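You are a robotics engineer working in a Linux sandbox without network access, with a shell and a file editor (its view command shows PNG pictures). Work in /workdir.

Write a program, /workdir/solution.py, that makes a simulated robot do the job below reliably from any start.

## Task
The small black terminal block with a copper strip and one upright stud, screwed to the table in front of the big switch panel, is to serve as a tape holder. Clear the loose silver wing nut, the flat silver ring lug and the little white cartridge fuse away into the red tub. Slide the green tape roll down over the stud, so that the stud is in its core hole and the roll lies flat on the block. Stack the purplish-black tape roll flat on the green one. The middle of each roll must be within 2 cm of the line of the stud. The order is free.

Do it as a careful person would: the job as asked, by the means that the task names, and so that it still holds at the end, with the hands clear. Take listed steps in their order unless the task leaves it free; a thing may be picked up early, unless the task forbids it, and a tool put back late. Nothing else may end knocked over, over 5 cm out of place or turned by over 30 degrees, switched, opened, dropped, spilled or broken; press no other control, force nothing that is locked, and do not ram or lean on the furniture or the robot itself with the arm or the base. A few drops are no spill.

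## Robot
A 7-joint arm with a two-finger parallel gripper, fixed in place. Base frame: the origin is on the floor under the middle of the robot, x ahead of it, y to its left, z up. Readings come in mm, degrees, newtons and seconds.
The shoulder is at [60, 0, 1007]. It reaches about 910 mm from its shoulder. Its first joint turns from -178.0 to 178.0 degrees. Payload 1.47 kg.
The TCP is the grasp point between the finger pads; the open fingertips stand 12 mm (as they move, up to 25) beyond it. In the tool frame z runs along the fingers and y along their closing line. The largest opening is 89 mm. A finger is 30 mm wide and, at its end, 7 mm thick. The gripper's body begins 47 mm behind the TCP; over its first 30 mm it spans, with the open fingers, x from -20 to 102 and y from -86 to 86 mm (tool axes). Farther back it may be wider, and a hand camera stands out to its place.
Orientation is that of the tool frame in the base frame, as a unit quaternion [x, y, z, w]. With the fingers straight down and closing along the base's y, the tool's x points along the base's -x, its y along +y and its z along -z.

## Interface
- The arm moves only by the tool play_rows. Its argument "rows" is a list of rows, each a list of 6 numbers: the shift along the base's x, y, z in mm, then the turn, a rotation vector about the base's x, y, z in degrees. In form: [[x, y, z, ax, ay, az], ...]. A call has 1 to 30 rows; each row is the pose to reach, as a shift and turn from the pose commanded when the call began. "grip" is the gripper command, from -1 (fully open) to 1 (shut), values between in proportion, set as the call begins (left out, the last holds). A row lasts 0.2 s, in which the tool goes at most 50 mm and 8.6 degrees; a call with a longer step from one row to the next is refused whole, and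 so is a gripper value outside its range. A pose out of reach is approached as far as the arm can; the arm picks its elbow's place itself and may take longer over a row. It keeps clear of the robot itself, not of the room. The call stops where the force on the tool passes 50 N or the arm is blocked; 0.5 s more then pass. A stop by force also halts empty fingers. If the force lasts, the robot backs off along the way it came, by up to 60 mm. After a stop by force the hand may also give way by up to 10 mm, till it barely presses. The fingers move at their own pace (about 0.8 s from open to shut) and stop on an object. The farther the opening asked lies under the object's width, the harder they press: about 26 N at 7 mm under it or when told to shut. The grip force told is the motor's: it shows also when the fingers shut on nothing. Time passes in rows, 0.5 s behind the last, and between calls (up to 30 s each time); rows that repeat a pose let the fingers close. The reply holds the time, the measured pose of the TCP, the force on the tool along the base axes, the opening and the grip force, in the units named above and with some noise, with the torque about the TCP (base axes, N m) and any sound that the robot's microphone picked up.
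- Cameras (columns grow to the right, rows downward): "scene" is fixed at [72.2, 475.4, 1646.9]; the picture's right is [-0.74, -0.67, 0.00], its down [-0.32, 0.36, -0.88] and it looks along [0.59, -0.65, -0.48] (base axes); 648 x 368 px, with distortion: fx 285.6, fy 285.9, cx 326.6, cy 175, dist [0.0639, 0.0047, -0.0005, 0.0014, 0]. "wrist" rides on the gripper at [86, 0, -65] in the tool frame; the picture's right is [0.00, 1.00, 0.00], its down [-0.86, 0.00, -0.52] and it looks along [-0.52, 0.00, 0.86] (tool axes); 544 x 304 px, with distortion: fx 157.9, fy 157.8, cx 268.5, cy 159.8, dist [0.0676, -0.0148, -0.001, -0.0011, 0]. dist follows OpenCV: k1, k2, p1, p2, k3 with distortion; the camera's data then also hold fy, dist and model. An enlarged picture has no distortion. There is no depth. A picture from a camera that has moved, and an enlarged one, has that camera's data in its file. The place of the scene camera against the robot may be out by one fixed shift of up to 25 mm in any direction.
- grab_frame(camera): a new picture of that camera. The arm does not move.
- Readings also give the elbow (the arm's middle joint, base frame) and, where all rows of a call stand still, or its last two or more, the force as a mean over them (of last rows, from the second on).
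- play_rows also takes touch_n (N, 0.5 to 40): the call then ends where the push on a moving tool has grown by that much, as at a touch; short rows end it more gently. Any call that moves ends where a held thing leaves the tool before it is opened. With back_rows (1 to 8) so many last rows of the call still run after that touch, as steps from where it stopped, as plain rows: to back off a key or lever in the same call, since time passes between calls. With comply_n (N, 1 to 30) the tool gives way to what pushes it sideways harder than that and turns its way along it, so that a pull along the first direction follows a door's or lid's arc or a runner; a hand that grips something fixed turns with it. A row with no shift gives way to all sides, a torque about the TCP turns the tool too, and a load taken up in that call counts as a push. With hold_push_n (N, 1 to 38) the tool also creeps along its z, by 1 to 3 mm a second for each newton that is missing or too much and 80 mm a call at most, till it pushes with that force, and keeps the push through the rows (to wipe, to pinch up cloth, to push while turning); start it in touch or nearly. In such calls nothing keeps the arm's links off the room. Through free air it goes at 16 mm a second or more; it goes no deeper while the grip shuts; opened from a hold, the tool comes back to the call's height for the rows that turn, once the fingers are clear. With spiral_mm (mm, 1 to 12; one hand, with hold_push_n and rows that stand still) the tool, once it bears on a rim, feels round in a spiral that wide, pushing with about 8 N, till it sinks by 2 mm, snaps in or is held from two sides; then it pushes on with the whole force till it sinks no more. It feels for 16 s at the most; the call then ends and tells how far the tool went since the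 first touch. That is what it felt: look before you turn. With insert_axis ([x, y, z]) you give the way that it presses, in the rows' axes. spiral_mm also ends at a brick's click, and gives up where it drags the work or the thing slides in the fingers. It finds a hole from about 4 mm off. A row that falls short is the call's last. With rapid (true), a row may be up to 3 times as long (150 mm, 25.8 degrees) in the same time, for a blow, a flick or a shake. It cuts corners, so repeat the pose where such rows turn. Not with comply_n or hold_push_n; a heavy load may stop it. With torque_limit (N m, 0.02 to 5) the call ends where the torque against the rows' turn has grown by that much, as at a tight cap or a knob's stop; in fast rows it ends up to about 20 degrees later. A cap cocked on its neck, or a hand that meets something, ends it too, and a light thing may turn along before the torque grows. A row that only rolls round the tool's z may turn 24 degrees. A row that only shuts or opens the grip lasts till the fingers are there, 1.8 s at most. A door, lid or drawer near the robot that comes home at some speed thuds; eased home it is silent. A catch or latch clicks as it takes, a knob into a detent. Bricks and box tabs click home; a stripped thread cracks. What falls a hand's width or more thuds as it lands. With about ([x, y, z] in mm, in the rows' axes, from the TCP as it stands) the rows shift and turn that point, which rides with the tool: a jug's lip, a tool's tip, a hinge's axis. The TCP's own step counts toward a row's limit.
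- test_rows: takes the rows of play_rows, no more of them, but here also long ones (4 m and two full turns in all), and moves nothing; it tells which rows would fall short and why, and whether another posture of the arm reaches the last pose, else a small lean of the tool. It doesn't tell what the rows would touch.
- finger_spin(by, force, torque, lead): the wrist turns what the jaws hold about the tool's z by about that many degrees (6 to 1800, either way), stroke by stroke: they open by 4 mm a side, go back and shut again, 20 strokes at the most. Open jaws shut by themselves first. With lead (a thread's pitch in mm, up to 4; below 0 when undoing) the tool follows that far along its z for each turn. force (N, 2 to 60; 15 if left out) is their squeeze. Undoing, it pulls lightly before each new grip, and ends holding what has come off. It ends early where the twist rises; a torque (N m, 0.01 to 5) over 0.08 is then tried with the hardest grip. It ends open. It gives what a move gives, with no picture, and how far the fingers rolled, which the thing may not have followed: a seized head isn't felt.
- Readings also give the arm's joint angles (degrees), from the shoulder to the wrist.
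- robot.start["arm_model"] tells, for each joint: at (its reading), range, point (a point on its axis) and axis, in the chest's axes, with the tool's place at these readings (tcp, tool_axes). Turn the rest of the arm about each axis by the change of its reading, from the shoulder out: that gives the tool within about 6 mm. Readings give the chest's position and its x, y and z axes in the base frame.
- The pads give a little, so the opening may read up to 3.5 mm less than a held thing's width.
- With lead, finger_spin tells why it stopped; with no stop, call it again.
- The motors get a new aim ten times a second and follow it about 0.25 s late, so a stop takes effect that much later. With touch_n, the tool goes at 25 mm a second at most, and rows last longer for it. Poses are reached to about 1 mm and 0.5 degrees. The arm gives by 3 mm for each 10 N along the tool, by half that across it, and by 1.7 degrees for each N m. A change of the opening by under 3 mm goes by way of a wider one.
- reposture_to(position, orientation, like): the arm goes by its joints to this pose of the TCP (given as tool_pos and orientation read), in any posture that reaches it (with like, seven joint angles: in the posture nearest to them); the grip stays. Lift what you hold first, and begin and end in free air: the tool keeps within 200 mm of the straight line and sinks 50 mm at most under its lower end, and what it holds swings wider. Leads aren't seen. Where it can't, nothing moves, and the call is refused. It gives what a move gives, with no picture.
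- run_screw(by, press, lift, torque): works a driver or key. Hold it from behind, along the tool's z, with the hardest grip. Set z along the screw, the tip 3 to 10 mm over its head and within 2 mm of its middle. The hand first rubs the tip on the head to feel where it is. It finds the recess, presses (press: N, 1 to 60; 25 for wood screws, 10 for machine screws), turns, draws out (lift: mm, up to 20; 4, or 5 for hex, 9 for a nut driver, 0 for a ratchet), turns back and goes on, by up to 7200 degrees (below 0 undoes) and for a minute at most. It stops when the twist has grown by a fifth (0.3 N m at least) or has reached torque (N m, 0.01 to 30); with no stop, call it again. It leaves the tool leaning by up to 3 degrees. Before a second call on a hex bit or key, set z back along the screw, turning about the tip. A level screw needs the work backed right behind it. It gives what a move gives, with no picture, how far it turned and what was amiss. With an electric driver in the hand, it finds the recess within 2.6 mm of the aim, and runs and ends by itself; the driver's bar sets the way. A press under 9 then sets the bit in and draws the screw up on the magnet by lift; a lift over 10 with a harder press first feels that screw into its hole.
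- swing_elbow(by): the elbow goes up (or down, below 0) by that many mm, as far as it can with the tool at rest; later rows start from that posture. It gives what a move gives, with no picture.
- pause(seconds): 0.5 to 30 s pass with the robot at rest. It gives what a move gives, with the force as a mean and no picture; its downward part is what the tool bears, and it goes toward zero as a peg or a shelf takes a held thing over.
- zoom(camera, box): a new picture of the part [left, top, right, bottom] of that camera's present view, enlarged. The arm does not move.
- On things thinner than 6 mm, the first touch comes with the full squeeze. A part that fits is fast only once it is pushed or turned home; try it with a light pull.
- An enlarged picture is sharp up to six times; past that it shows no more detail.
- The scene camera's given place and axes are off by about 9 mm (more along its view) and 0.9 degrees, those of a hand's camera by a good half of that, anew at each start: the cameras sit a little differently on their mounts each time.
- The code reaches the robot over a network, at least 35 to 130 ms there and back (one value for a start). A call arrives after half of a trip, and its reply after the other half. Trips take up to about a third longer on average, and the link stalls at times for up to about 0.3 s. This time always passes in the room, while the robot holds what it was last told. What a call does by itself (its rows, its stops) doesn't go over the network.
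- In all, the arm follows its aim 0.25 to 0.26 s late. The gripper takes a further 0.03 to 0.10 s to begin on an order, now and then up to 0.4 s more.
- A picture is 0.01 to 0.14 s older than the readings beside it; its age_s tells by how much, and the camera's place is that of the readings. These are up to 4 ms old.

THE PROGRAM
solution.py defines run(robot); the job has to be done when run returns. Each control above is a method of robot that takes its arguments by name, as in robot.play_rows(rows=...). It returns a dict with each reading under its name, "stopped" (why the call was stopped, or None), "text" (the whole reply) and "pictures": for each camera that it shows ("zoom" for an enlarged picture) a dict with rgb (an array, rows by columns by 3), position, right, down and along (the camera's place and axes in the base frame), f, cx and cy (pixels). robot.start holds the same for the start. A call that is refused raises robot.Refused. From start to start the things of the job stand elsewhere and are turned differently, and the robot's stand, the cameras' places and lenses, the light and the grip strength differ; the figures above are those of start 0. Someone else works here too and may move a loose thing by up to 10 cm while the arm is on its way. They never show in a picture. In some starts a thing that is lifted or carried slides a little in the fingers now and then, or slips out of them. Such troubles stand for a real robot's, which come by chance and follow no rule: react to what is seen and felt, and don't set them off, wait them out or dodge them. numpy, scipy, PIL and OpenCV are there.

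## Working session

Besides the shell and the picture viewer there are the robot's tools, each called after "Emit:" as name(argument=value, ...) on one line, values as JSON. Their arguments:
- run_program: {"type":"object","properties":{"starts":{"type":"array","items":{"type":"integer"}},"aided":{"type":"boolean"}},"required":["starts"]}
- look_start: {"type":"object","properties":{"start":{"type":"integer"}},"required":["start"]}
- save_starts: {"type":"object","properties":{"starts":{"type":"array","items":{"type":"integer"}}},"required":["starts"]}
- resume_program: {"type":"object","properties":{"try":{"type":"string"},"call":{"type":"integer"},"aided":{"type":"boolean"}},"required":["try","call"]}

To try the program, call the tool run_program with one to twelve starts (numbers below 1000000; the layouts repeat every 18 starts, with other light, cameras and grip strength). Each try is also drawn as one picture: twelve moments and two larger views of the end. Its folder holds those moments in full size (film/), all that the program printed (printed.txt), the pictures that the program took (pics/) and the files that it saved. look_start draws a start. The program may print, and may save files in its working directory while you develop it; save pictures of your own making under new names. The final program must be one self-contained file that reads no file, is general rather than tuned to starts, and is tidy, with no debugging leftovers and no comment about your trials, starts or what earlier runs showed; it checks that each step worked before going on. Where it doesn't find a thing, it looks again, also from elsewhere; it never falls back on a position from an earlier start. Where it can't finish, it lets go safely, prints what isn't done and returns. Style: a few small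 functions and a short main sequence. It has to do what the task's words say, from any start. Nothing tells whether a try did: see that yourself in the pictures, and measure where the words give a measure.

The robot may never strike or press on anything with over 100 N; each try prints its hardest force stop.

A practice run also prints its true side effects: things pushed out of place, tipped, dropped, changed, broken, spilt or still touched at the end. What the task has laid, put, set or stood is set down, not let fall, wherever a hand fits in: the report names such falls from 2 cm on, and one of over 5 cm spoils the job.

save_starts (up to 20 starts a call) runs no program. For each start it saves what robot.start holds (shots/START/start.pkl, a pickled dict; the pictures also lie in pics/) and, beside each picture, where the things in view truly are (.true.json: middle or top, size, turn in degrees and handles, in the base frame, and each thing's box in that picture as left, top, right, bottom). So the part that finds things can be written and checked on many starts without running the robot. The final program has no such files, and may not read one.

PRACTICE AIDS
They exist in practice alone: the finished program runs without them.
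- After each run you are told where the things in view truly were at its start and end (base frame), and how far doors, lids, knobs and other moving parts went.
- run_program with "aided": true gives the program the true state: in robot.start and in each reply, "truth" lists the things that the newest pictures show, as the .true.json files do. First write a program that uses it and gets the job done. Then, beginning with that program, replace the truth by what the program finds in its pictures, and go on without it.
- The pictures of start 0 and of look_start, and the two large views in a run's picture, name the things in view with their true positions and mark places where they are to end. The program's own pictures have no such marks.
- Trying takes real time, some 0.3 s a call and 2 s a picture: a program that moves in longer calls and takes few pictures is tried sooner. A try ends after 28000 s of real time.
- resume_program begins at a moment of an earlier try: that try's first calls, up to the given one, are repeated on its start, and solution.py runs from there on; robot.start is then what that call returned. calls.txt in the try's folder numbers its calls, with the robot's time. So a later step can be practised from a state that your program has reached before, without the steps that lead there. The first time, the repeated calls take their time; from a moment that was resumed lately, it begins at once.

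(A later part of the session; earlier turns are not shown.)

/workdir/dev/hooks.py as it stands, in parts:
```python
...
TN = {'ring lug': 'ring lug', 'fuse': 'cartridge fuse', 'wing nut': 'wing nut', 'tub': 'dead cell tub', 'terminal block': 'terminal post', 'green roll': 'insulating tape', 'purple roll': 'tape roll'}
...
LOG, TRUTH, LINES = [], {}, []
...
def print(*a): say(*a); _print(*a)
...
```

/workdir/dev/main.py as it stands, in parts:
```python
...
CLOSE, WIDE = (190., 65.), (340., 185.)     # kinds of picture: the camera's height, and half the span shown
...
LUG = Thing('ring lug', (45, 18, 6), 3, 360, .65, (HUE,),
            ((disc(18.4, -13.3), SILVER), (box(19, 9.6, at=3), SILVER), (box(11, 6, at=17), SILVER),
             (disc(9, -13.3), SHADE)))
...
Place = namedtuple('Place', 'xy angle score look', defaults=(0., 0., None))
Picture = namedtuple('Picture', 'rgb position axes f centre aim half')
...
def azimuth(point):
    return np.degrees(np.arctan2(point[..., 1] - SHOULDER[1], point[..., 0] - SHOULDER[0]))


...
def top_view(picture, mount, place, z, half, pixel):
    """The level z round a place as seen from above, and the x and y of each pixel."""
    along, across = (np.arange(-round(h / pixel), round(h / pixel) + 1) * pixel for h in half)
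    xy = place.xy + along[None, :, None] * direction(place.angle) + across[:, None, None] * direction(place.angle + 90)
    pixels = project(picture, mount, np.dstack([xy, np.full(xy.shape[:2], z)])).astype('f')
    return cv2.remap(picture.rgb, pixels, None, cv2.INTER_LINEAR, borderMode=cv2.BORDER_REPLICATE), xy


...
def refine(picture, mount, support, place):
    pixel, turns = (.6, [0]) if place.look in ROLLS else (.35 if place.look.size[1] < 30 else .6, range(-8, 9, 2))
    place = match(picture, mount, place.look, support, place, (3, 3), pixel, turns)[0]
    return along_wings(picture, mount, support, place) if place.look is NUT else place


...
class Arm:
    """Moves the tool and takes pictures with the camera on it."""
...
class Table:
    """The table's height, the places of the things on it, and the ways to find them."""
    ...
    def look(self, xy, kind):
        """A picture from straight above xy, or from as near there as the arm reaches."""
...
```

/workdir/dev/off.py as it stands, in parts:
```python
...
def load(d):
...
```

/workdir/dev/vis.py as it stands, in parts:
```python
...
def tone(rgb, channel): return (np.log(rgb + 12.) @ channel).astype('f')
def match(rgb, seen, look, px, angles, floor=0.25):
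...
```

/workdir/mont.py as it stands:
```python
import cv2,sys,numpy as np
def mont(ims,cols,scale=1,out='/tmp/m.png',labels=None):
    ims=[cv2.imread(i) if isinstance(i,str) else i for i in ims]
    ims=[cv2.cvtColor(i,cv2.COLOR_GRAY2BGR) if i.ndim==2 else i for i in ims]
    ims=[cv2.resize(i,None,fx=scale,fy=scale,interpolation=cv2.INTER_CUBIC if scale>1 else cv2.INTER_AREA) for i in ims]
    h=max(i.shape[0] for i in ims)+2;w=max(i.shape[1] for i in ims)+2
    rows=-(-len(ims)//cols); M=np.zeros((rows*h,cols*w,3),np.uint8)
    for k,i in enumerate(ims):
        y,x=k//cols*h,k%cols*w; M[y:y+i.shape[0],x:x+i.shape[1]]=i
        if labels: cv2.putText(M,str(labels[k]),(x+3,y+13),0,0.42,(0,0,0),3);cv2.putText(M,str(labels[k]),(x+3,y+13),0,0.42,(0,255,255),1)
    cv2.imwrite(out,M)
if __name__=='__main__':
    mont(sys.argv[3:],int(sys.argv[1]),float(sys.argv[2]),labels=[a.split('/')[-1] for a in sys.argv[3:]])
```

Emit:
run_program(starts=[54,55,44,45,59,48], aided=true)

```text
start 54: the program ran to its end; ended at 493 s after 282 calls; force stops 0; side effects: none; picture: runs/025_start54/film.png
truly, at the start (base frame, mm): wing nut middle [495.0, -14.0, 949.0], turned 114.0 degrees; dead cell tub middle [483.0, -314.0, 962.0], turned 42.0 degrees; ring lug middle [581.0, -188.0, 943.0], turned 60.0 degrees; cartridge fuse middle [667.0, -39.0, 943.0], turned -35.0 degrees; insulating tape middle [585.0, -24.0, 949.0], turned -33.0 degrees; terminal post middle [740.0, 0.0, 953.0], turned -90.0 degrees; tape roll middle [475.0, -141.0, 950.0], turned -77.0 degrees
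truly, at the end (base frame, mm): wing nut middle [517.0, -112.0, 949.0], turned 102.0 degrees; dead cell tub middle [483.0, -314.0, 962.0], turned 42.0 degrees; ring lug middle [578.0, -250.0, 943.0], turned -61.0 degrees; cartridge fuse middle [667.0, -39.0, 943.0], turned -35.0 degrees; insulating tape middle [585.0, -24.0, 949.0], turned -33.0 degrees; terminal post middle [740.0, 0.0, 953.0], turned -90.0 degrees; tape roll middle [475.0, -141.0, 950.0], turned -77.0 degrees; machine screw middle [724.0, -196.0, 948.0], turned -92.0 degrees; machine screw middle [722.0, -154.0, 948.0], turned -102.0 degrees; screw tray middle [740.0, -180.0, 951.0], turned -90.0 degrees; AA cell middle [740.0, -320.0, 951.0], turned -90.0 degrees; cell tray middle [740.0, -320.0, 951.0], turned -90.0 degrees; machine screw middle [755.0, -154.0, 948.0], turned -82.0 degrees; AA cell middle [763.0, -320.0, 951.0], turned -90.0 degrees; cell tester middle [760.0, -460.0, 958.0], turned -90.0 degrees; blower switch middle [909.0, -160.0, 1020.0], turned to -15.0 degrees (shut -15.0, open 15.0)
truly, parts that move: main switch turns from 0 (shut) to 90 (open) degrees: 0 at the start, 0 to 0 on the way, 0 at the end; nav lamp switch turns from -15 (shut) to 15 (open) degrees: -15 at the start, -15 to -15 on the way, -15 at the end; blower switch turns from -15 (shut) to 15 (open) degrees: -15 at the start, -15 to -15 on the way, -15 at the end; test key slides from 0 (shut) to 3 (open) mm: -0 at the start, -0 to -0 on the way, -0 at the end
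stopped in row 6: the held thing left the tool; the commanded pose is now the measured one
stopped in row 14: the held thing left the tool; the commanded pose is now the measured one
stopped in row 6: the held thing left the tool; the commanded pose is now the measured one

start 55: the program ran to its end; ended at 468 s after 270 calls; force stops 0; side effects: none; picture: runs/025_start55/film.png
truly, at the start (base frame, mm): wing nut middle [513.0, -12.0, 949.0], turned -8.0 degrees; dead cell tub middle [441.0, -275.0, 962.0], turned 160.0 degrees; ring lug middle [616.0, -80.0, 943.0], turned 134.0 degrees; cartridge fuse middle [756.0, -32.0, 943.0], turned 153.0 degrees; insulating tape middle [578.0, 32.0, 949.0], turned 90.0 degrees; terminal post middle [740.0, 50.0, 953.0], turned -90.0 degrees; tape roll middle [455.0, -165.0, 950.0], turned 166.0 degrees
truly, at the end (base frame, mm): wing nut middle [481.0, -417.0, 949.0], turned -101.0 degrees; dead cell tub middle [441.0, -275.0, 962.0], turned 160.0 degrees; ring lug middle [590.0, -272.0, 943.0], turned 138.0 degrees; cartridge fuse middle [756.0, -32.0, 943.0], turned 153.0 degrees; insulating tape middle [578.0, 32.0, 949.0], turned 90.0 degrees; terminal post middle [740.0, 50.0, 953.0], turned -90.0 degrees; tape roll middle [455.0, -165.0, 950.0], turned 166.0 degrees; AA cell middle [717.0, -270.0, 951.0], turned -90.0 degrees; AA cell middle [740.0, -270.0, 951.0], turned -90.0 degrees; cell tray middle [740.0, -270.0, 951.0], turned -90.0 degrees; machine screw middle [725.0, -146.0, 948.0], turned -92.0 degrees; AA cell middle [763.0, -270.0, 951.0], turned -90.0 degrees; machine screw middle [722.0, -104.0, 948.0], turned -102.0 degrees; screw tray middle [740.0, -130.0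, 951.0], turned -90.0 degrees; machine screw middle [757.0, -145.0, 948.0], turned -72.0 degrees; machine screw middle [755.0, -104.0, 948.0], turned -82.0 degrees
truly, parts that move: test key slides from 0 (shut) to 3 (open) mm: -0 at the start, -0 to -0 on the way, -0 at the end; minus contact slides from 0 (shut) to 4 (open) mm: -0 at the start, -0 to -0 on the way, -0 at the end; nav lamp switch turns from -15 (shut) to 15 (open) degrees: -15 at the start, -15 to -15 on the way, -15 at the end; main switch turns from 0 (shut) to 90 (open) degrees: 0 at the start, 0 to 0 on the way, 0 at the end; top tool cabinet drawer slides from 0 (shut) to 375 (open) mm: 0 at the start, 0 to 0 on the way, 0 at the end; float switch turns from 0 (shut) to 35 (open) degrees: -0 at the start, -0 to -0 on the way, -0 at the end
a pose is out of reach

start 44: the program ran to its end; ended at 347 s after 197 calls; force stops 0; side effects: none; picture: runs/025_start44/film.png
truly, at the start (base frame, mm): wing nut middle [462.0, -415.0, 949.0], turned -34.0 degrees; dead cell tub middle [438.0, -493.0, 962.0], turned -95.0 degrees; ring lug middle [423.0, -270.0, 943.0], turned 108.0 degrees; cartridge fuse middle [646.0, -36.0, 943.0], turned 162.0 degrees; insulating tape middle [571.0, -41.0, 949.0], turned -67.0 degrees; terminal post middle [740.0, 0.0, 953.0], turned -90.0 degrees; tape roll middle [470.0, -108.0, 950.0], turned 119.0 degrees; machine screw middle [722.0, -154.0, 948.0], turned -102.0 degrees
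truly, at the end (base frame, mm): wing nut middle [511.0, -480.0, 946.0], turned -170.0 degrees; dead cell tub middle [438.0, -493.0, 962.0], turned -95.0 degrees; ring lug middle [505.0, -258.0, 942.0], turned 105.0 degrees; cartridge fuse middle [646.0, -36.0, 943.0], turned 162.0 degrees; insulating tape middle [571.0, -41.0, 949.0], turned -67.0 degrees; terminal post middle [740.0, 0.0, 953.0], turned -90.0 degrees; tape roll middle [470.0, -108.0, 950.0], turned 119.0 degrees; AA cell middle [717.0, -320.0, 951.0], turned -90.0 degrees; machine screw middle [724.0, -196.0, 948.0], turned -92.0 degrees; machine screw middle [722.0, -154.0, 948.0], turned -102.0 degrees; AA cell middle [740.0, -320.0, 951.0], turned -90.0 degrees; cell tray middle [740.0, -320.0, 951.0], turned -90.0 degrees; screw tray middle [740.0, -180.0, 951.0], turned -90.0 degrees; machine screw middle [757.0, -196.0, 948.0], turned -72.0 degrees; AA cell middle [763.0, -320.0, 951.0], turned -90.0 degrees; machine screw middle [755.0, -154.0, 948.0], turned -82.0 degrees
truly, parts that move: main switch turns from 0 (shut) to 90 (open) degrees: 0 at the start, 0 to 0 on the way, 0 at the end; nav lamp switch turns from -15 (shut) to 15 (open) degrees: -15 at the start, -15 to -15 on the way, -15 at the end; blower switch turns from -15 (shut) to 15 (open) degrees: -15 at the start, -15 to -15 on the way, -15 at the end; test key slides from 0 (shut) to 3 (open) mm: -0 at the start, -0 to -0 on the way, -0 at the end
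a pose is out of reach
stopped in row 8: the held thing left the tool; the commanded pose is now the measured one
stopped in row 8: the held thing left the tool; the commanded pose is now the measured one
a pose is out of reach
Traceback (most recent call last):
  File "solution.py", line 780, in run
    try: _run(Spy(robot))
         ~~~~^^^^^^^^^^^^
  File "solution.py", line 809, in _run
    table.look(home, WIDE); t = TRUTH[TN[th.name]]; LOG[-1].update(drop=th.name, mount=table.mount, z=table.z, places={p.name: (q.xy, q.angle) for p, q in table.places.items()})
    ~~~~~~~~~~^^^^^^^^^^^^
  File "solution.py", line 355, in look
    return self.arm.photograph(camera, rotation, np.r_[xy, self.z], kind[1])
           ~~~~~~~~~~~~~~~~~~~^^^^^^^^^^^^^^^^^^^^^^^^^^^^^^^^^^^^^^^^^^^^^^
  File "solution.py", line 742, in g
    r = f(*a, **k); after(r, *a, **k); return r
  File "solution.py", line 294, in photograph
    self.move(camera - rotation.apply(self.camera_seat), rotation)
    ~~~~~~~~~^^^^^^^^^^^^^^^^^^^^^^^^^^^^^^^^^^^^^^^^^^^^^^^^^^^^^
  File "solution.py", line 742, in g
    r = f(*a, **k); after(r, *a, **k); return r
  File "solution.py", line 280, in move
    raise Setback(stopped or 'a pose is out of reach')
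<run_path>.Setback: a pose is out of reach

start 45: the program ran to its end; ended at 465 s after 274 calls; force stops 0; side effects: none; picture: runs/025_start45/film.png
truly, at the start (base frame, mm): wing nut middle [511.0, -200.0, 949.0], turned -149.0 degrees; dead cell tub middle [535.0, -495.0, 962.0], turned -160.0 degrees; ring lug middle [437.0, -245.0, 943.0], turned 175.0 degrees; cartridge fuse middle [655.0, -89.0, 943.0], turned -154.0 degrees; insulating tape middle [607.0, 38.0, 949.0], turned -23.0 degrees; terminal post middle [740.0, 50.0, 953.0], turned -90.0 degrees; tape roll middle [531.0, -105.0, 950.0], turned 88.0 degrees
truly, at the end (base frame, mm): wing nut middle [560.0, -404.0, 949.0], turned 86.0 degrees; dead cell tub middle [535.0, -495.0, 962.0], turned -160.0 degrees; ring lug middle [566.0, -274.0, 942.0], turned -55.0 degrees; cartridge fuse middle [655.0, -89.0, 943.0], turned -154.0 degrees; insulating tape middle [607.0, 38.0, 949.0], turned -23.0 degrees; terminal post middle [740.0, 50.0, 953.0], turned -90.0 degrees; tape roll middle [531.0, -105.0, 950.0], turned 88.0 degrees; AA cell middle [717.0, -270.0, 951.0], turned -90.0 degrees; AA cell middle [740.0, -270.0, 951.0], turned -90.0 degrees; cell tray middle [740.0, -270.0, 951.0], turned -90.0 degrees; machine screw middle [724.0, -146.0, 948.0], turned -92.0 degrees; AA cell middle [763.0, -270.0, 951.0], turned -90.0 degrees; machine screw middle [722.0, -104.0, 948.0], turned -102.0 degrees; screw tray middle [740.0, -130.0, 951.0], turned -90.0 degrees; machine screw middle [757.0, -146.0, 948.0], turned -72.0 degrees; machine screw middle [755.0, -104.0, 948.0], turned -82.0 degrees
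truly, parts that move: nav lamp switch turns from -15 (shut) to 15 (open) degrees: -15 at the start, -15 to -15 on the way, -15 at the end; main switch turns from 0 (shut) to 90 (open) degrees: 0 at the start, 0 to 0 on the way, 0 at the end; blower switch turns from -15 (shut) to 15 (open) degrees: -15 at the start, -15 to -15 on the way, -15 at the end; test key slides from 0 (shut) to 3 (open) mm: -0 at the start, -0 to -0 on the way, -0 at the end; minus contact slides from 0 (shut) to 4 (open) mm: -0 at the start, -0 to -0 on the way, -0 at the end
stopped in row 11: the held thing left the tool; the commanded pose is now the measured one
stopped in row 6: the held thing left the tool; the commanded pose is now the measured one
stopped in row 6: the held thing left the tool; the commanded pose is now the measured one

start 59: the program ran to its end; ended at 254 s after 142 calls; force stops 0; side effects: none; picture: runs/025_start59/film.png
truly, at the start (base frame, mm): wing nut middle [514.0, -412.0, 949.0], turned 157.0 degrees; dead cell tub middle [409.0, -270.0, 962.0], turned -179.0 degrees; ring lug middle [480.0, -197.0, 943.0], turned 138.0 degrees; cartridge fuse middle [650.0, -91.0, 943.0], turned -84.0 degrees; insulating tape middle [544.0, -16.0, 949.0], turned -157.0 degrees; terminal post middle [690.0, 0.0, 953.0], turned -90.0 degrees; tape roll middle [411.0, 19.0, 950.0], turned -53.0 degrees
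truly, at the end (base frame, mm): wing nut middle [417.0, -438.0, 949.0], turned 103.0 degrees; dead cell tub middle [409.0, -270.0, 962.0], turned -179.0 degrees; ring lug middle [480.0, -197.0, 943.0], turned 138.0 degrees; cartridge fuse middle [650.0, -91.0, 943.0], turned -84.0 degrees; insulating tape middle [544.0, -16.0, 949.0], turned -157.0 degrees; terminal post middle [690.0, 0.0, 953.0], turned -90.0 degrees; tape roll middle [411.0, 19.0, 950.0], turned -53.0 degrees; AA cell middle [667.0, -320.0, 951.0], turned -90.0 degrees; test key middle [668.0, -480.0, 968.0], slid to -0.0 (shut 0.0, open 3.0); AA cell middle [690.0, -320.0, 951.0], turned -90.0 degrees; cell tray middle [690.0, -320.0, 951.0], turned -90.0 degrees; AA cell middle [713.0, -320.0, 951.0], turned -90.0 degrees; cell tester middle [710.0, -460.0, 958.0], turned -90.0 degrees; minus contact middle [745.0, -432.0, 969.0], slid to -0.0 (shut 0.0, open 4.0); machine screw middle [675.0, -196.0, 948.0], turned -92.0 degrees; screw tray middle [690.0, -180.0, 951.0], turned -90.0 degrees
truly, parts that move: test key slides from 0 (shut) to 3 (open) mm: -0 at the start, -0 to -0 on the way, -0 at the end; blower switch turns from -15 (shut) to 15 (open) degrees: -15 at the start, -15 to -15 on the way, -15 at the end; nav lamp switch turns from -15 (shut) to 15 (open) degrees: -15 at the start, -15 to -15 on the way, -15 at the end; minus contact slides from 0 (shut) to 4 (open) mm: -0 at the start, -0 to -0 on the way, -0 at the end; main switch turns from 0 (shut) to 90 (open) degrees: 0 at the start, 0 to 0 on the way, 0 at the end; top tool cabinet drawer slides from 0 (shut) to 375 (open) mm: 0 at the start, 0 to 0 on the way, 0 at the end; float switch turns from 0 (shut) to 35 (open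) degrees: -0 at the start, -0 to -0 on the way, -0 at the end
a pose is out of reach
Traceback (most recent call last):
  File "solution.py", line 780, in run
    try: _run(Spy(robot))
         ~~~~^^^^^^^^^^^^
  File "solution.py", line 809, in _run
    table.look(home, WIDE); t = TRUTH[TN[th.name]]; LOG[-1].update(drop=th.name, mount=table.mount, z=table.z, places={p.name: (q.xy, q.angle) for p, q in table.places.items()})
    ~~~~~~~~~~^^^^^^^^^^^^
  File "solution.py", line 355, in look
    return self.arm.photograph(camera, rotation, np.r_[xy, self.z], kind[1])
           ~~~~~~~~~~~~~~~~~~~^^^^^^^^^^^^^^^^^^^^^^^^^^^^^^^^^^^^^^^^^^^^^^
  File "solution.py", line 742, in g
    r = f(*a, **k); after(r, *a, **k); return r
  File "solution.py", line 294, in photograph
    self.move(camera - rotation.apply(self.camera_seat), rotation)
    ~~~~~~~~~^^^^^^^^^^^^^^^^^^^^^^^^^^^^^^^^^^^^^^^^^^^^^^^^^^^^^
  File "solution.py", line 742, in g
    r = f(*a, **k); after(r, *a, **k); return r
  File "solution.py", line 280, in move
    raise Setback(stopped or 'a pose is out of reach')
<run_path>.Setback: a pose is out of reach

start 48: the program ran to its end; ended at 367 s after 209 calls; force stops 0; side effects: none; picture: runs/025_start48/film.png
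truly, at the start (base frame, mm): wing nut middle [362.0, -99.0, 949.0], turned 26.0 degrees; dead cell tub middle [542.0, -504.0, 962.0], turned -30.0 degrees; ring lug middle [430.0, -58.0, 943.0], turned 143.0 degrees; cartridge fuse middle [764.0, -45.0, 943.0], turned -126.0 degrees; insulating tape middle [516.0, -47.0, 949.0], turned 168.0 degrees; terminal post middle [690.0, 0.0, 953.0], turned -90.0 degrees; tape roll middle [463.0, -164.0, 950.0], turned 80.0 degrees
truly, at the end (base frame, mm): wing nut middle [468.0, -319.0, 949.0], turned 165.0 degrees; dead cell tub middle [542.0, -504.0, 962.0], turned -30.0 degrees; ring lug middle [419.0, -341.0, 942.0], turned 53.0 degrees; cartridge fuse middle [764.0, -45.0, 943.0], turned -126.0 degrees; insulating tape middle [516.0, -47.0, 949.0], turned 168.0 degrees; terminal post middle [690.0, 0.0, 953.0], turned -90.0 degrees; tape roll middle [463.0, -164.0, 950.0], turned 80.0 degrees; AA cell middle [667.0, -320.0, 951.0], turned -90.0 degrees; AA cell middle [690.0, -320.0, 951.0], turned -90.0 degrees; cell tray middle [690.0, -320.0, 951.0], turned -90.0 degrees; screw tray middle [690.0, -180.0, 951.0], turned -90.0 degrees; AA cell middle [713.0, -320.0, 951.0], turned -90.0 degrees; cell tester middle [710.0, -460.0, 958.0], turned -90.0 degrees
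truly, parts that move: top tool cabinet drawer slides from 0 (shut) to 375 (open) mm: 0 at the start, 0 to 0 on the way, 0 at the end; main switch turns from 0 (shut) to 90 (open) degrees: 0 at the start, 0 to 0 on the way, 0 at the end; nav lamp switch turns from -15 (shut) to 15 (open) degrees: -15 at the start, -15 to -15 on the way, -15 at the end; blower switch turns from -15 (shut) to 15 (open) degrees: -15 at the start, -15 to -15 on the way, -15 at the end; blower fan turns from 0 (shut) to 360 (open) degrees: 0 at the start, 0 to 0 on the way, 0 at the end; test key slides from 0 (shut) to 3 (open) mm: -0 at the start, -0 to -0 on the way, -0 at the end; minus contact slides from 0 (shut) to 4 (open) mm: -0 at the start, -0 to -0 on the way, -0 at the end
Traceback (most recent call last):
  File "solution.py", line 780, in run
    try: _run(Spy(robot))
         ~~~~^^^^^^^^^^^^
  File "solution.py", line 810, in _run
    table.look(np.array(t['centre'][:2]), CLOSE); LOG[-1].update(drop=th.name, mount=table.mount, z=table.z); t = TRUTH[TN[th.name]]
    ~~~~~~~~~~^^^^^^^^^^^^^^^^^^^^^^^^^^^^^^^^^^
  File "solution.py", line 355, in look
    return self.arm.photograph(camera, rotation, np.r_[xy, self.z], kind[1])
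           ~~~~~~~~~~~~~~~~~~~^^^^^^^^^^^^^^^^^^^^^^^^^^^^^^^^^^^^^^^^^^^^^^
  File "solution.py", line 742, in g
    r = f(*a, **k); after(r, *a, **k); return r
  File "solution.py", line 294, in photograph
    self.move(camera - rotation.apply(self.camera_seat), rotation)
    ~~~~~~~~~^^^^^^^^^^^^^^^^^^^^^^^^^^^^^^^^^^^^^^^^^^^^^^^^^^^^^
  File "solution.py", line 742, in g
    r = f(*a, **k); after(r, *a, **k); return r
  File "solution.py", line 280, in move
    raise Setback(stopped or 'a pose is out of reach')
<run_path>.Setback: a pose is out of reach
```

```bash
cd /workdir; for s in 54 55 44 45 59 48; do echo "== $s"; grep -E "^drop" runs/025_start$s/trace.txt | awk '{printf "%s w%s t%s; ",$3,$5,$NF}'; echo; grep -E "move err|!!" runs/025_start$s/trace.txt | cut -c1-200; done; tail -5 runs/025_start48/calls.txt; ls -la runs/025*/log.pkl | awk '{print $5}'
cd dev; cat > tt.py <<'E'
from off import *
import cv2
def drops(name):
    out=[]
    for f in sorted(glob.glob('../runs/02[5-9]_start*/log.pkl')):
        L=pickle.load(open(f,'rb'))
        for i,l in enumerate(L):
            if l.get('drop')==name and l['pic']['half']<100:
                tt={x['name']:x for x in l['truth']}.get(name)
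                t=M.Table(None); t.mount,t.z=l['mount'],l['z']
                if tt: out.append((f.split('/')[2][-2:]+'.%d'%i,t,M.Picture(**l['pic']),M.Picture(**L[i-1]['pic']),tt))
    return out
if __name__=='__main__':
    ims=[];lab=[]
    for name in ('wing nut','ring lug'):
        for k,t,p,w,tt in drops(name):
            if tt['tilt']<3: continue
            ims.append(M.top_view(p,t.mount,M.Place(np.array(tt['centre'][:2]),tt['yaw']),t.z+6,(30,20),.4)[0][...,::-1].copy()); lab.append('%s t%d'%(k,tt['tilt']))
    mont(ims,8,1,labels=lab)
E
python3 tt.py
```

```text
== 54
nut w0.0 t0; nut w0.2 t0; nut w0.0 t0; nut w0.0 t0; nut w0.0 t0; nut w0.1 t0; nut w0.0 t0; nut w0.0 t0; nut w0.2 t0; lug w0 t0; lug w0 t0; lug w0 t0; lug w9.9 t0; lug w10.2 t174; lug w10.0 t174; lug w10.2 t0; lug w9.8 t0; 
   !! call 183 stopped in row 6: the held thing left the tool; the commanded pose is now the me [581.3, -186.9, 1030.4]
   !! call 197 stopped in row 14: the held thing left the tool; the commanded pose is now the m [589.9, -235.8, 1029.2]
   !! call 210 stopped in row 6: the held thing left the tool; the commanded pose is now the me [561.4, -215.6, 1030.7]
move err rms [1.  0.9 1. ] joints [-175.4  -56.2  -61.8   51.9  -47.3   28.4 -100.4 1179.5] [  83.    40.8  110.3  138.7   58.7   99.5   91.6 1308. ]
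== 55
nut w16.4 t180; nut w15.9 t180; nut w0.0 t90; nut w11.7 t124; nut w10.4 t124; nut w8.2 t0; nut w16.4 t0; nut w16.5 t180; nut w16.1 t0; lug w10.0 t174; lug w9.9 t174; lug w9.9 t0; lug w10.1 t0; lug w10.1 t174; lug w10.3 t0; lug w0 t0; lug w10.0 t0; 
move err rms [1.3 0.9 0.9] joints [ -58.6  -43.   -53.6   22.9  -36.5   24.9  -91.3 1119.4] [  72.6   61.5   30.5  136.7   33.4  114.7   94.  1307.1]
== 44
nut w16.7 t0; nut w0 t124; nut w8.3 t90; nut w8.8 t0; nut w16.7 t0; nut w16.5 t124; nut w9.4 t0; nut w16.6 t0; nut w0 t124; lug w0 t0; 
   !! call 163 stopped in row 8: the held thing left the tool; the commanded pose is now the me [561.8, -362.8, 1030.7]
   !! call 178 stopped in row 8: the held thing left the tool; the commanded pose is now the me [546.0, -276.7, 1029.1]
move err rms [1.4 1.4 1.2] joints [ -53.5  -43.3  -66.1   67.3  -23.3   28.3  -94.9 1221.2] [  88.5   34.5   22.6  135.5   47.8   86.5   98.6 1306. ]
== 45
nut w16.2 t90; nut w0 t124; nut w10.0 t124; nut w9.6 t0; nut w16.4 t0; nut w16.4 t90; nut w0 t0; nut w16.4 t0; nut w16.5 t180; lug w10.0 t174; lug w10.1 t0; lug w0 t0; lug w10.0 t0; lug w9.8 t174; lug w10.0 t174; lug w9.7 t174; lug w10.1 t174; 
   !! call 71 stopped in row 11: the held thing left the tool; the commanded pose is now the m [533.6, -332.6, 1028.3]
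   !! call 137 stopped in row 6: the held thing left the tool; the commanded pose is now the me [612.0, -267.8, 1029.8]
   !! call 202 stopped in row 6: the held thing left the tool; the commanded pose is now the me [522.1, -332.5, 1028.7]
move err rms [0.8 0.9 0.9] joints [ -60.4  -41.6  -49.2   36.7  -36.1   28.1  -92.8 1147.1] [  73.    52.4   30.4  138.7   40.8  110.6   92.6 1305.8]
== 59
nut w0.0 t0; nut w16.7 t124; nut w9.9 t0; nut w16.3 t180; nut w15.9 t124; nut w10.9 t124; 
move err rms [1.2 1.3 1.4] joints [ -59.5  -43.6  -51.2   57.3  -25.4   30.   -91.8 1201.4] [  73.    40.1   30.7  144.5   22.7   84.    91.8 1304.4]
== 48
nut w16.0 t0; nut w16.4 t0; nut w16.4 t0; nut w16.2 t124; nut w10.3 t0; nut w16.2 t0; nut w16.3 t124; nut w8.9 t124; nut w9.6 t0; lug w10.1 t174; lug w10.2 t0; 
move err rms [1.1 1.1 0.9] joints [ -88.2  -41.8  -69.1   54.4  -43.4   28.5  -91.6 1194.7] [  91.7   41.1   63.9  151.3   33.4  114.3   96.2 1305.2]
205 361.0 s play_rows
206 364.4 s play_rows
207 364.4 s zoom
208 366.2 s play_rows
209 367.2 s pause
10076210
17125573
11584032
17120774
17129276
6045864
```

View /tmp/m.png

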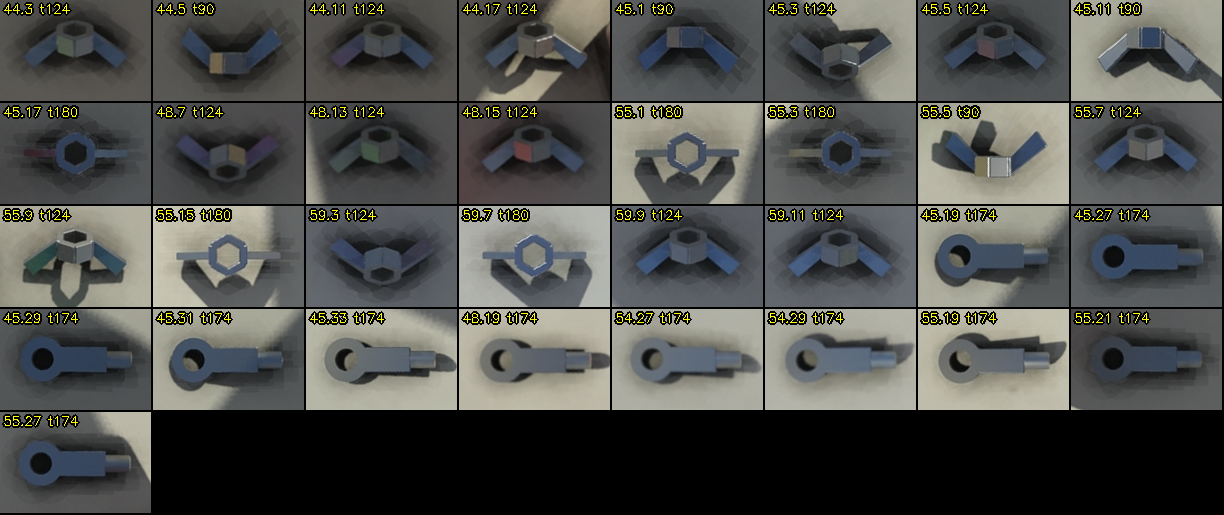

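```bash
cd /workdir; cat > solution.py <<'E'
def run(robot):
    print(robot.start['text'])
    print(robot.pause(seconds=1)['text'])
E
python3 - <<'E'
import sys;sys.path.insert(0,'dev')
from off import *
L=pickle.load(open('runs/025_start48/log.pkl','rb')); p=L[-1]['pic']; print(p['position'],p['aim'],L[-1]['z'],[ (t['centre']) for t in L[-1]['truth'] if t['name']=='ring lug'])
E
```

```text
[ 429.53 -410.13 1279.94] [ 434.71 -416.16] 939.6834130683886 [[419.0, -341.0, 942.0]]
```

Emit:
resume_program(try="025_start48", call=208, aided=true)

```text
start 48: the program ran to its end; ended at 368 s after 1 calls; force stops 0; side effects: none; picture: runs/026_start48/film.png
truly, at the start (base frame, mm): wing nut middle [362.0, -99.0, 949.0], turned 26.0 degrees; dead cell tub middle [542.0, -504.0, 962.0], turned -30.0 degrees; ring lug middle [430.0, -58.0, 943.0], turned 143.0 degrees; cartridge fuse middle [764.0, -45.0, 943.0], turned -126.0 degrees; insulating tape middle [516.0, -47.0, 949.0], turned 168.0 degrees; terminal post middle [690.0, 0.0, 953.0], turned -90.0 degrees; tape roll middle [463.0, -164.0, 950.0], turned 80.0 degrees
truly, at the end (base frame, mm): wing nut middle [468.0, -319.0, 949.0], turned 165.0 degrees; dead cell tub middle [542.0, -504.0, 962.0], turned -30.0 degrees; ring lug middle [419.0, -341.0, 942.0], turned 53.0 degrees; cartridge fuse middle [764.0, -45.0, 943.0], turned -126.0 degrees; insulating tape middle [516.0, -47.0, 949.0], turned 168.0 degrees; terminal post middle [690.0, 0.0, 953.0], turned -90.0 degrees; tape roll middle [463.0, -164.0, 950.0], turned 80.0 degrees; AA cell middle [667.0, -320.0, 951.0], turned -90.0 degrees; AA cell middle [690.0, -320.0, 951.0], turned -90.0 degrees; cell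 tray middle [690.0, -320.0, 951.0], turned -90.0 degrees; screw tray middle [690.0, -180.0, 951.0], turned -90.0 degrees; AA cell middle [713.0, -320.0, 951.0], turned -90.0 degrees; cell tester middle [710.0, -460.0, 958.0], turned -90.0 degrees
truly, parts that move: top tool cabinet drawer slides from 0 (shut) to 375 (open) mm: 0 at the start, 0 to 0 on the way, 0 at the end; main switch turns from 0 (shut) to 90 (open) degrees: 0 at the start, 0 to 0 on the way, 0 at the end; nav lamp switch turns from -15 (shut) to 15 (open) degrees: -15 at the start, -15 to -15 on the way, -15 at the end; blower switch turns from -15 (shut) to 15 (open) degrees: -15 at the start, -15 to -15 on the way, -15 at the end; blower fan turns from 0 (shut) to 360 (open) degrees: 0 at the start, 0 to 0 on the way, 0 at the end
t: 366.2
tool_pos: [369.9, -292.1, 1036.5]
orientation: [0.915, -0.365, 0.161, 0.065]
force: [0.7, 0.9, 0.0]
torque: [0.03, -0.01, 0.0]
gripper_width: 88.3
grip_force: 0.1
joint angles: [-79.4, -29.8, 31.0, 135.7, 21.4, 51.8, -16.3]
elbow: [66.8, 111.8, 1284.5]
joints allow a turn about the tool's z of: [220.0, -220.0]
chest position: [-0.1, 0.2, 1007.0]
chest axes: [[1.0, 0.0, 0.0], [0.0, 1.0, 0.0], [0.0, 0.0, 1.0]]
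t: 367.7
tool_pos: [369.8, -292.0, 1036.5]
orientation: [0.915, -0.365, 0.161, 0.065]
force: [-1.3, 0.2, 0.6]
mean force: [0.1, -0.17, 0.04]
torque: [0.02, -0.06, 0.0]
gripper_width: 88.3
grip_force: 0.0
joint angles: [-79.4, -29.8, 31.0, 135.7, 21.4, 51.8, -16.3]
elbow: [66.8, 111.8, 1284.5]
chest position: [-0.1, 0.2, 1007.0]
chest axes: [[1.0, 0.0, 0.0], [0.0, 1.0, 0.0], [0.0, 0.0, 1.0]]
```

```bash
cd /workdir; sed -n 195,210p runs/025_start48/calls.txt; cat > solution.py <<'E'
def run(robot):
    print({k: v for k, v in robot.start.items() if k not in ('truth', 'pictures', 'arm_model', 'text')})
    print(robot.start['text'][:500])
    r = robot.play_rows(rows=[[40 * i, -30 * i, 10, 0, 0, 0] for i in range(1, 14)]); print(r['stopped'], '|', r['text'][:400])
    r = robot.play_rows(rows=[[0] * 6] * 3); print(r['stopped'], '|', r['text'][:300])
    r = robot.play_rows(rows=[[-40, 30, 0, 0, 0, 0]] * 3); print(r['stopped'], '|', r['text'][:300])
    for k in range(7):
        r = robot.play_rows(rows=[[8, -6, 0, 0, 0, 0]] * 2); print(r['stopped'], '|', r['text'][:200].split('orientation')[0].replace('\n', ' '))
E
```

```text
195 343.3 s play_rows
196 343.4 s zoom
197 344.7 s play_rows
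198 346.1 s play_rows
199 349.4 s play_rows
200 352.7 s play_rows
201 353.8 s play_rows
202 355.6 s play_rows
203 358.5 s play_rows
204 359.5 s play_rows
205 361.0 s play_rows
206 364.4 s play_rows
207 364.4 s zoom
208 366.2 s play_rows
209 367.2 s pause
```

Emit:
resume_program(try="025_start48", call=206)

```text
start 48: the program crashed; ended at 364 s after 1 calls; force stops 0; side effects: none; picture: runs/027_start48/film.png
truly, at the start (base frame, mm): wing nut middle [362.0, -99.0, 949.0], turned 26.0 degrees; dead cell tub middle [542.0, -504.0, 962.0], turned -30.0 degrees; ring lug middle [430.0, -58.0, 943.0], turned 143.0 degrees; cartridge fuse middle [764.0, -45.0, 943.0], turned -126.0 degrees; insulating tape middle [516.0, -47.0, 949.0], turned 168.0 degrees; terminal post middle [690.0, 0.0, 953.0], turned -90.0 degrees; tape roll middle [463.0, -164.0, 950.0], turned 80.0 degrees
truly, at the end (base frame, mm): wing nut middle [468.0, -319.0, 949.0], turned 165.0 degrees; dead cell tub middle [542.0, -504.0, 962.0], turned -30.0 degrees; ring lug middle [419.0, -341.0, 942.0], turned 53.0 degrees; cartridge fuse middle [764.0, -45.0, 943.0], turned -126.0 degrees; insulating tape middle [516.0, -47.0, 949.0], turned 168.0 degrees; terminal post middle [690.0, 0.0, 953.0], turned -90.0 degrees; tape roll middle [463.0, -164.0, 950.0], turned 80.0 degrees; AA cell middle [667.0, -320.0, 951.0], turned -90.0 degrees; AA cell middle [690.0, -320.0, 951.0], turned -90.0 degrees; cell tray middle [690.0, -320.0, 951.0], turned -90.0 degrees; AA cell middle [713.0, -320.0, 951.0], turned -90.0 degrees; machine screw middle [674.0, -196.0, 948.0], turned -92.0 degrees; cell tester middle [710.0, -460.0, 958.0], turned -90.0 degrees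; machine screw middle [672.0, -154.0, 948.0], turned -102.0 degrees; screw tray middle [690.0, -180.0, 951.0], turned -90.0 degrees; machine screw middle [707.0, -196.0, 948.0], turned -72.0 degrees
truly, parts that move: top tool cabinet drawer slides from 0 (shut) to 375 (open) mm: 0 at the start, 0 to 0 on the way, 0 at the end; main switch turns from 0 (shut) to 90 (open) degrees: 0 at the start, 0 to 0 on the way, 0 at the end; nav lamp switch turns from -15 (shut) to 15 (open) degrees: -15 at the start, -15 to -15 on the way, -15 at the end; blower switch turns from -15 (shut) to 15 (open) degrees: -15 at the start, -15 to -15 on the way, -15 at the end; blower fan turns from 0 (shut) to 360 (open) degrees: 0 at the start, 0 to 0 on the way, 0 at the end
{'stopped': None, 't': 364.4, 'tool_pos': [390.0, -365.1, 1189.0], 'orientation': [0.899, -0.402, 0.159, 0.071], 'force': [0.7, 0.9, 0.0], 'torque': [0.03, -0.01, 0.0], 'gripper_width': 88.3, 'grip_force': 0.1, 'joint angles': [-87.4, -13.4, 33.4, 98.6, 9.5, 72.7, -6.5], 'elbow': [87.8, 27.8, 1302.5], "joints allow a turn about the tool's z of": [210.0, -170.0], 'chest position': [-0.1, 0.2, 1007.0], 'chest axes': [[1.0, 0.0, 0.0], [0.0, 1.0, 0.0], [0.0, 0.0, 1.0]]}
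t: 364.4
tool_pos: [390.0, -365.1, 1189.0]
orientation: [0.899, -0.402, 0.159, 0.071]
force: [0.7, 0.9, 0.0]
torque: [0.03, -0.01, 0.0]
gripper_width: 88.3
grip_force: 0.1
joint angles: [-87.4, -13.4, 33.4, 98.6, 9.5, 72.7, -6.5]
elbow: [87.8, 27.8, 1302.5]
joints allow a turn about the tool's z of: [210.0, -170.0]
chest position: [-0.1, 0.2, 1007.0]
chest axes: [[1.0, 0.0, 0.0], [0.0, 1.0, 0.0], [0.0, 0.0, 1.0]]
Traceback (most recent call last):
  File "solution.py", line 4, in run
    r = robot.play_rows(rows=[[40 * i, -30 * i, 10, 0, 0, 0] for i in range(1, 14)]); print(r['stopped'], '|', r['text'][:400])
Refused: row 1 steps farther than a row can; nothing moved
```

```bash
cd /workdir; cat > solution.py <<'E'
def run(robot):
    print(robot.start['stopped'], '|', robot.start['text'][:330])
    def go(rows):
        r = robot.play_rows(rows=rows); print(r['stopped'], '|', r['text'].split('orientation')[0].replace('\n', ' '), '|', r['text'].split('chest axes')[1][55:].strip()[:200])
    go([[0] * 6] * 3)
    go([[0, 0, 40, 0, 0, 0], [0, 0, 80, 0, 0, 0], [0, 0, 120, 0, 0, 0]])
    go([[32 * i, -24 * i, 0, 0, 0, 0] for i in range(1, 14)])
    go([[0] * 6] * 3)
    go([[-32, 24, 0, 0, 0, 0]] * 3)
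    for k in range(7): go([[8, -6, 0, 0, 0, 0]] * 2)
    go([[-32, 24, 0, 0, 0, 0]] * 3)
E
```

```text
(no output)
```

Emit:
resume_program(try="025_start48", call=203, aided=true)

```text
start 48: the program ran to its end; ended at 372 s after 13 calls; force stops 0; side effects: ring lug is still touched; picture: runs/028_start48/film.png
truly, at the start (base frame, mm): wing nut middle [362.0, -99.0, 949.0], turned 26.0 degrees; dead cell tub middle [542.0, -504.0, 962.0], turned -30.0 degrees; ring lug middle [430.0, -58.0, 943.0], turned 143.0 degrees; cartridge fuse middle [764.0, -45.0, 943.0], turned -126.0 degrees; insulating tape middle [516.0, -47.0, 949.0], turned 168.0 degrees; terminal post middle [690.0, 0.0, 953.0], turned -90.0 degrees; tape roll middle [463.0, -164.0, 950.0], turned 80.0 degrees
truly, at the end (base frame, mm): wing nut middle [468.0, -319.0, 949.0], turned 165.0 degrees; dead cell tub middle [542.0, -504.0, 962.0], turned -30.0 degrees; ring lug middle [399.0, -387.0, 1069.0], turned -126.0 degrees; cartridge fuse middle [764.0, -45.0, 943.0], turned -126.0 degrees; insulating tape middle [516.0, -47.0, 949.0], turned 168.0 degrees; terminal post middle [690.0, 0.0, 953.0], turned -90.0 degrees; tape roll middle [463.0, -164.0, 950.0], turned 80.0 degrees; AA cell middle [667.0, -320.0, 951.0], turned -90.0 degrees; AA cell middle [690.0, -320.0, 951.0], turned -90.0 degrees; cell tray middle [690.0, -320.0, 951.0], turned -90.0 degrees; cell tester middle [710.0, -460.0, 958.0], turned -90.0 degrees; AA cell middle [713.0, -320.0, 951.0], turned -90.0 degrees; screw tray middle [690.0, -180.0, 951.0], turned -90.0 degrees; battery cable stub middle [670.0, -680.0, 950.0], turned -82.0 degrees
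truly, parts that move: top tool cabinet drawer slides from 0 (shut) to 375 (open) mm: 0 at the start, 0 to 0 on the way, 0 at the end; main switch turns from 0 (shut) to 90 (open) degrees: 0 at the start, 0 to 0 on the way, 0 at the end; nav lamp switch turns from -15 (shut) to 15 (open) degrees: -15 at the start, -15 to -15 on the way, -15 at the end; blower switch turns from -15 (shut) to 15 (open) degrees: -15 at the start, -15 to -15 on the way, -15 at the end; blower fan turns from 0 (shut) to 360 (open) degrees: 0 at the start, 0 to 0 on the way, 0 at the end
None | t: 358.5
tool_pos: [435.7, -415.8, 1028.9]
orientation: [-0.416, 0.855, 0.062, -0.303]
force: [0.7, 0.9, -0.1]
torque: [0.03, -0.01, 0.0]
gripper_width: 9.9
grip_force: 24.2
joint angles: [-49.7, 41.1, 28.0, 54.4, -43.4, 114.3, 95.8]
elbow: [225.8, -156.2, 1197.5]
joints allow a turn about the tool's z of: [80.0, -280.0]
chest p
None | t: 359.7 tool_pos: [435.7, -415.8, 1029.2]  | 
None | t: 360.8 tool_pos: [435.8, -415.3, 1093.8]  | 1.0]]
None | t: 361.8 tool_pos: [436.9, -416.0, 1093.1]  | 
None | t: 363.0 tool_pos: [436.9, -416.0, 1093.0]  | 
None | t: 364.4 tool_pos: [404.8, -391.7, 1093.6]  | 
None | t: 365.4 tool_pos: [412.4, -397.9, 1093.4]  | 
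None | t: 366.3 tool_pos: [420.0, -404.3, 1092.8]  | 
None | t: 367.2 tool_pos: [427.2, -410.8, 1092.2]  | 
None | t: 368.2 tool_pos: [436.0, -416.8, 1092.5]  | 
None | t: 368.9 tool_pos: [435.8, -417.1, 1092.3]  | 
None | t: 369.7 tool_pos: [436.1, -417.3, 1092.2]  | 
None | t: 370.4 tool_pos: [436.4, -417.2, 1092.2]  | 
None | t: 371.9 tool_pos: [404.9, -394.0, 1093.0]  |
```

```bash
cd /workdir/dev; cat > tt2.py <<'E'
from tt import *
from multiprocessing import Pool
cv2.setNumThreads(1)
D={n:drops(n) for n in ('wing nut','ring lug')}
def ev(a):
    name,i,key=a; look=LK[key]; k,t,p,w,tt=D[name][i]; c=np.array(tt['centre'][:2]); out=[]
    for pic in (p,w):
        F=M.match(pic,t.mount,look,t.z,M.Place(pic.aim,M.azimuth(pic.aim)),np.multiply((.9,1.4),pic.half),1.25,range(0,look.period,10))
        tr=[f for f in F if np.linalg.norm(f.xy-c)<14]
        b=tr[0] if tr else None
        if pic is p and b: b=M.refine(p,t.mount,t.z,b)
        out+=[b.score+look.sure if b else 0]
        if pic is p:
            per=180; out+=[((b.angle-tt['yaw']+90)%180-90) if b else 99]
    return out
if __name__=='__main__':
    S=M.NUT_ON_SIDE
    LK={'nut':M.NUT,'side':S,'sideB':S._replace(tones=((M.BLUENESS,),)),'lug':M.LUG}
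    with Pool(8) as P:
        for name,keys in (('wing nut',('nut','side','sideB')),('ring lug',('lug','side'))):
            ids=sorted(range(len(D[name])),key=lambda i:D[name][i][4]['tilt'])
            R={key:P.map(ev,[(name,i,key) for i in ids]) for key in keys}
            n0=0
            for j,i in enumerate(ids):
                n0+=D[name][i][4]['tilt']<3
                if D[name][i][4]['tilt']<3 and n0%5: continue
                print(D[name][i][0],'t%d'%D[name][i][4]['tilt'],*['| %s %.2f %3.0f w%.2f'%(key,*R[key][j]) for key in keys])
E
nproc; time python3 tt2.py
```

```text
2
44.15 t0 | nut 0.88   1 w0.63 | side 0.30  17 w0.00 | sideB 0.31  17 w0.00
48.1 t0 | nut 0.88   1 w0.68 | side 0.28  35 w0.41 | sideB 0.30  35 w0.00
48.17 t0 | nut 0.88  -1 w0.64 | side 0.30  21 w0.32 | sideB 0.31  19 w0.00
54.9 t0 | nut 0.88   0 w0.00 | side 0.33 -14 w0.00 | sideB 0.33 -14 w0.00
55.11 t0 | nut 0.89  69 w0.73 | side 0.27  17 w0.00 | sideB 0.27  17 w0.00
44.5 t90 | nut 0.36 -76 w0.34 | side 0.00  99 w0.80 | sideB 0.00  99 w0.81
45.1 t90 | nut 0.36  11 w0.34 | side 0.68   1 w0.75 | sideB 0.68   1 w0.75
45.11 t90 | nut 0.37  51 w0.44 | side 0.53   1 w0.77 | sideB 0.53   1 w0.77
55.5 t90 | nut 0.41 -38 w0.00 | side 0.54   0 w0.67 | sideB 0.55   0 w0.76
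44.3 t124 | nut 0.47 -61 w0.45 | side 0.68   1 w0.69 | sideB 0.73   1 w0.71
44.11 t124 | nut 0.46 -61 w0.41 | side 0.69   1 w0.00 | sideB 0.74   1 w0.00
44.17 t124 | nut 0.36  25 w0.00 | side 0.63   1 w0.49 | sideB 0.64   1 w0.52
45.3 t124 | nut 0.41 -56 w0.42 | side 0.64   0 w0.54 | sideB 0.65   0 w0.56
45.5 t124 | nut 0.48 -53 w0.41 | side 0.63   1 w0.63 | sideB 0.65   1 w0.64
48.7 t124 | nut 0.44  50 w0.32 | side 0.44   0 w0.40 | sideB 0.53   2 w0.49
48.13 t124 | nut 0.44 -70 w0.00 | side 0.37   0 w0.00 | sideB 0.61  -2 w0.45
48.15 t124 | nut 0.46  53 w0.00 | side 0.47   1 w0.36 | sideB 0.52   1 w0.00
55.7 t124 | nut 0.46  -6 w0.37 | side 0.64   0 w0.61 | sideB 0.64   0 w0.61
55.9 t124 | nut 0.35 -62 w0.34 | side 0.48   2 w0.59 | sideB 0.65   2 w0.67
59.3 t124 | nut 0.47  -6 w0.00 | side 0.64   0 w0.40 | sideB 0.66   0 w0.00
59.9 t124 | nut 0.48  10 w0.00 | side 0.71   0 w0.65 | sideB 0.72   0 w0.65
59.11 t124 | nut 0.46  61 w0.40 | side 0.67  -1 w0.48 | sideB 0.69  -1 w0.54
45.17 t180 | nut 0.79   1 w0.68 | side 0.34  33 w0.48 | sideB 0.36  17 w0.49
55.1 t180 | nut 0.41  47 w0.00 | side 0.31 -35 w0.42 | sideB 0.31 -35 w0.00
55.3 t180 | nut 0.79   1 w0.71 | side 0.33 -33 w0.47 | sideB 0.33 -33 w0.48
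55.15 t180 | nut 0.00  99 w0.00 | side 0.30  13 w0.39 | sideB 0.31  15 w0.00
59.7 t180 | nut 0.46 -48 w0.00 | side 0.32  14 w0.42 | sideB 0.32  14 w0.42
48.21 t0 | lug 0.83  -1 w0.60 | side 0.57   7 w0.47
54.31 t0 | lug 0.89  -0 w0.73 | side 0.58   8 w0.60
55.31 t0 | lug 0.89  -2 w0.75 | side 0.58   8 w0.60
45.19 t174 | lug 0.91  -0 w0.80 | side 0.60  -6 w0.61
45.27 t174 | lug 0.90   1 w0.71 | side 0.62  -7 w0.60
45.29 t174 | lug 0.90   1 w0.80 | side 0.61  -7 w0.61
45.31 t174 | lug 0.91   0 w0.85 | side 0.61   6 w0.66
45.33 t174 | lug 0.71  -1 w0.77 | side 0.55   7 w0.63
48.19 t174 | lug 0.71  -1 w0.65 | side 0.54   5 w0.54
54.27 t174 | lug 0.82  -1 w0.78 | side 0.59   7 w0.62
54.29 t174 | lug 0.83  -0 w0.68 | side 0.61   6 w0.57
55.19 t174 | lug 0.70  -1 w0.70 | side 0.53   5 w0.54
55.21 t174 | lug 0.83  -1 w0.77 | side 0.61   7 w0.63
55.27 t174 | lug 0.87   1 w0.74 | side 0.55   9 w0.59
real	0m36.669s
user	1m7.897s
sys	0m1.903s
```

```bash
cd /workdir/dev; cat > t_pic.py <<'E'

# ======== pictures of a tumbled part after a resume
def _run(robot):
    robot.start = dict(robot.start, pictures=robot.grab_frame(camera="wrist")["pictures"])
    table = Table(Arm(robot)); table.z = 940.; th = LUG
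    home = np.array([400., -200.])
    table.look(home, WIDE); t = TRUTH[TN[th.name]]; LOG[-1].update(drop=th.name, mount=table.mount, z=table.z)
    table.look(np.array(t['centre'][:2]), CLOSE); LOG[-1].update(drop=th.name, mount=table.mount, z=table.z); print(TRUTH[TN[th.name]])
E
cat main.py hooks.py t_pic.py > ../solution.py
```

```text
(no output)
```

Emit:
resume_program(try="024_start57", call=87, aided=true)

```text
start 57: the program ran to its end; ended at 158 s after 6 calls; force stops 0; side effects: none; picture: runs/029_start57/film.png
truly, at the start (base frame, mm): wing nut middle [406.0, -347.0, 949.0], turned 147.0 degrees; dead cell tub middle [387.0, -457.0, 962.0], turned -149.0 degrees; ring lug middle [401.0, -52.0, 943.0], turned -105.0 degrees; cartridge fuse middle [725.0, 55.0, 943.0], turned -107.0 degrees; insulating tape middle [549.0, -16.0, 949.0], turned -91.0 degrees; terminal post middle [690.0, 0.0, 953.0], turned -90.0 degrees; tape roll middle [482.0, -139.0, 950.0], turned 15.0 degrees; machine screw middle [674.0, -196.0, 948.0], turned -92.0 degrees; screw tray middle [690.0, -180.0, 951.0], turned -90.0 degrees; AA cell middle [667.0, -320.0, 951.0], turned -90.0 degrees; AA cell middle [690.0, -320.0, 951.0], turned -90.0 degrees; cell tray middle [690.0, -320.0, 951.0], turned -90.0 degrees; AA cell middle [713.0, -320.0, 951.0], turned -90.0 degrees
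truly, at the end (base frame, mm): wing nut middle [406.0, -347.0, 949.0], turned 147.0 degrees; dead cell tub middle [387.0, -457.0, 962.0], turned -149.0 degrees; ring lug middle [375.0, -149.0, 947.0], turned -101.0 degrees; cartridge fuse middle [725.0, 55.0, 943.0], turned -107.0 degrees; insulating tape middle [549.0, -16.0, 949.0], turned -91.0 degrees; terminal post middle [690.0, 0.0, 953.0], turned -90.0 degrees; tape roll middle [482.0, -139.0, 950.0], turned 15.0 degrees; screw tray middle [690.0, -180.0, 951.0], turned -90.0 degrees; AA cell middle [667.0, -320.0, 951.0], turned -90.0 degrees; AA cell middle [690.0, -320.0, 951.0], turned -90.0 degrees; cell tray middle [690.0, -320.0, 951.0], turned -90.0 degrees; AA cell middle [713.0, -320.0, 951.0], turned -90.0 degrees
truly, parts that move: top tool cabinet drawer slides from 0 (shut) to 375 (open) mm: 0 at the start, 0 to 0 on the way, 0 at the end; main switch turns from 0 (shut) to 90 (open) degrees: 0 at the start, 0 to 0 on the way, 0 at the end; nav lamp switch turns from -15 (shut) to 15 (open) degrees: -15 at the start, -15 to -15 on the way, -15 at the end; blower switch turns from -15 (shut) to 15 (open) degrees: -15 at the start, -15 to -15 on the way, -15 at the end; test key slides from 0 (shut) to 3 (open) mm: -0 at the start, -0 to -0 on the way, -0 at the end
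{'name': 'ring lug', 'centre': [375.0, -149.0, 947.0], 'size': [45.0, 18.0, 6.0], 'yaw': -101.0, 'tilt': 90, 'foot_top_z': [935.0, 959.0]}
```

```bash
cd /workdir/dev; cat > tt3.py <<'E'
from tt import *
k,t,p,w,tt=drops('ring lug')[-1]; print(k,tt['centre'],tt['yaw'],tt['tilt'])
ims=[]
for q in (p,w):
    v=M.top_view(q,t.mount,M.Place(np.array(tt['centre'][:2]),tt['yaw']),t.z+8,(35,20),.2)[0]
    b=M.tone(v,M.BLUENESS); b=np.clip((b-np.median(b))*300+100,0,255).astype('u1')
    ims+=[v[...,::-1].copy(),cv2.cvtColor(b,cv2.COLOR_GRAY2BGR)]
mont(ims,2,1)
E
python3 tt3.py
```

```text
57.1 [375.0, -149.0, 947.0] -101.0 90
```

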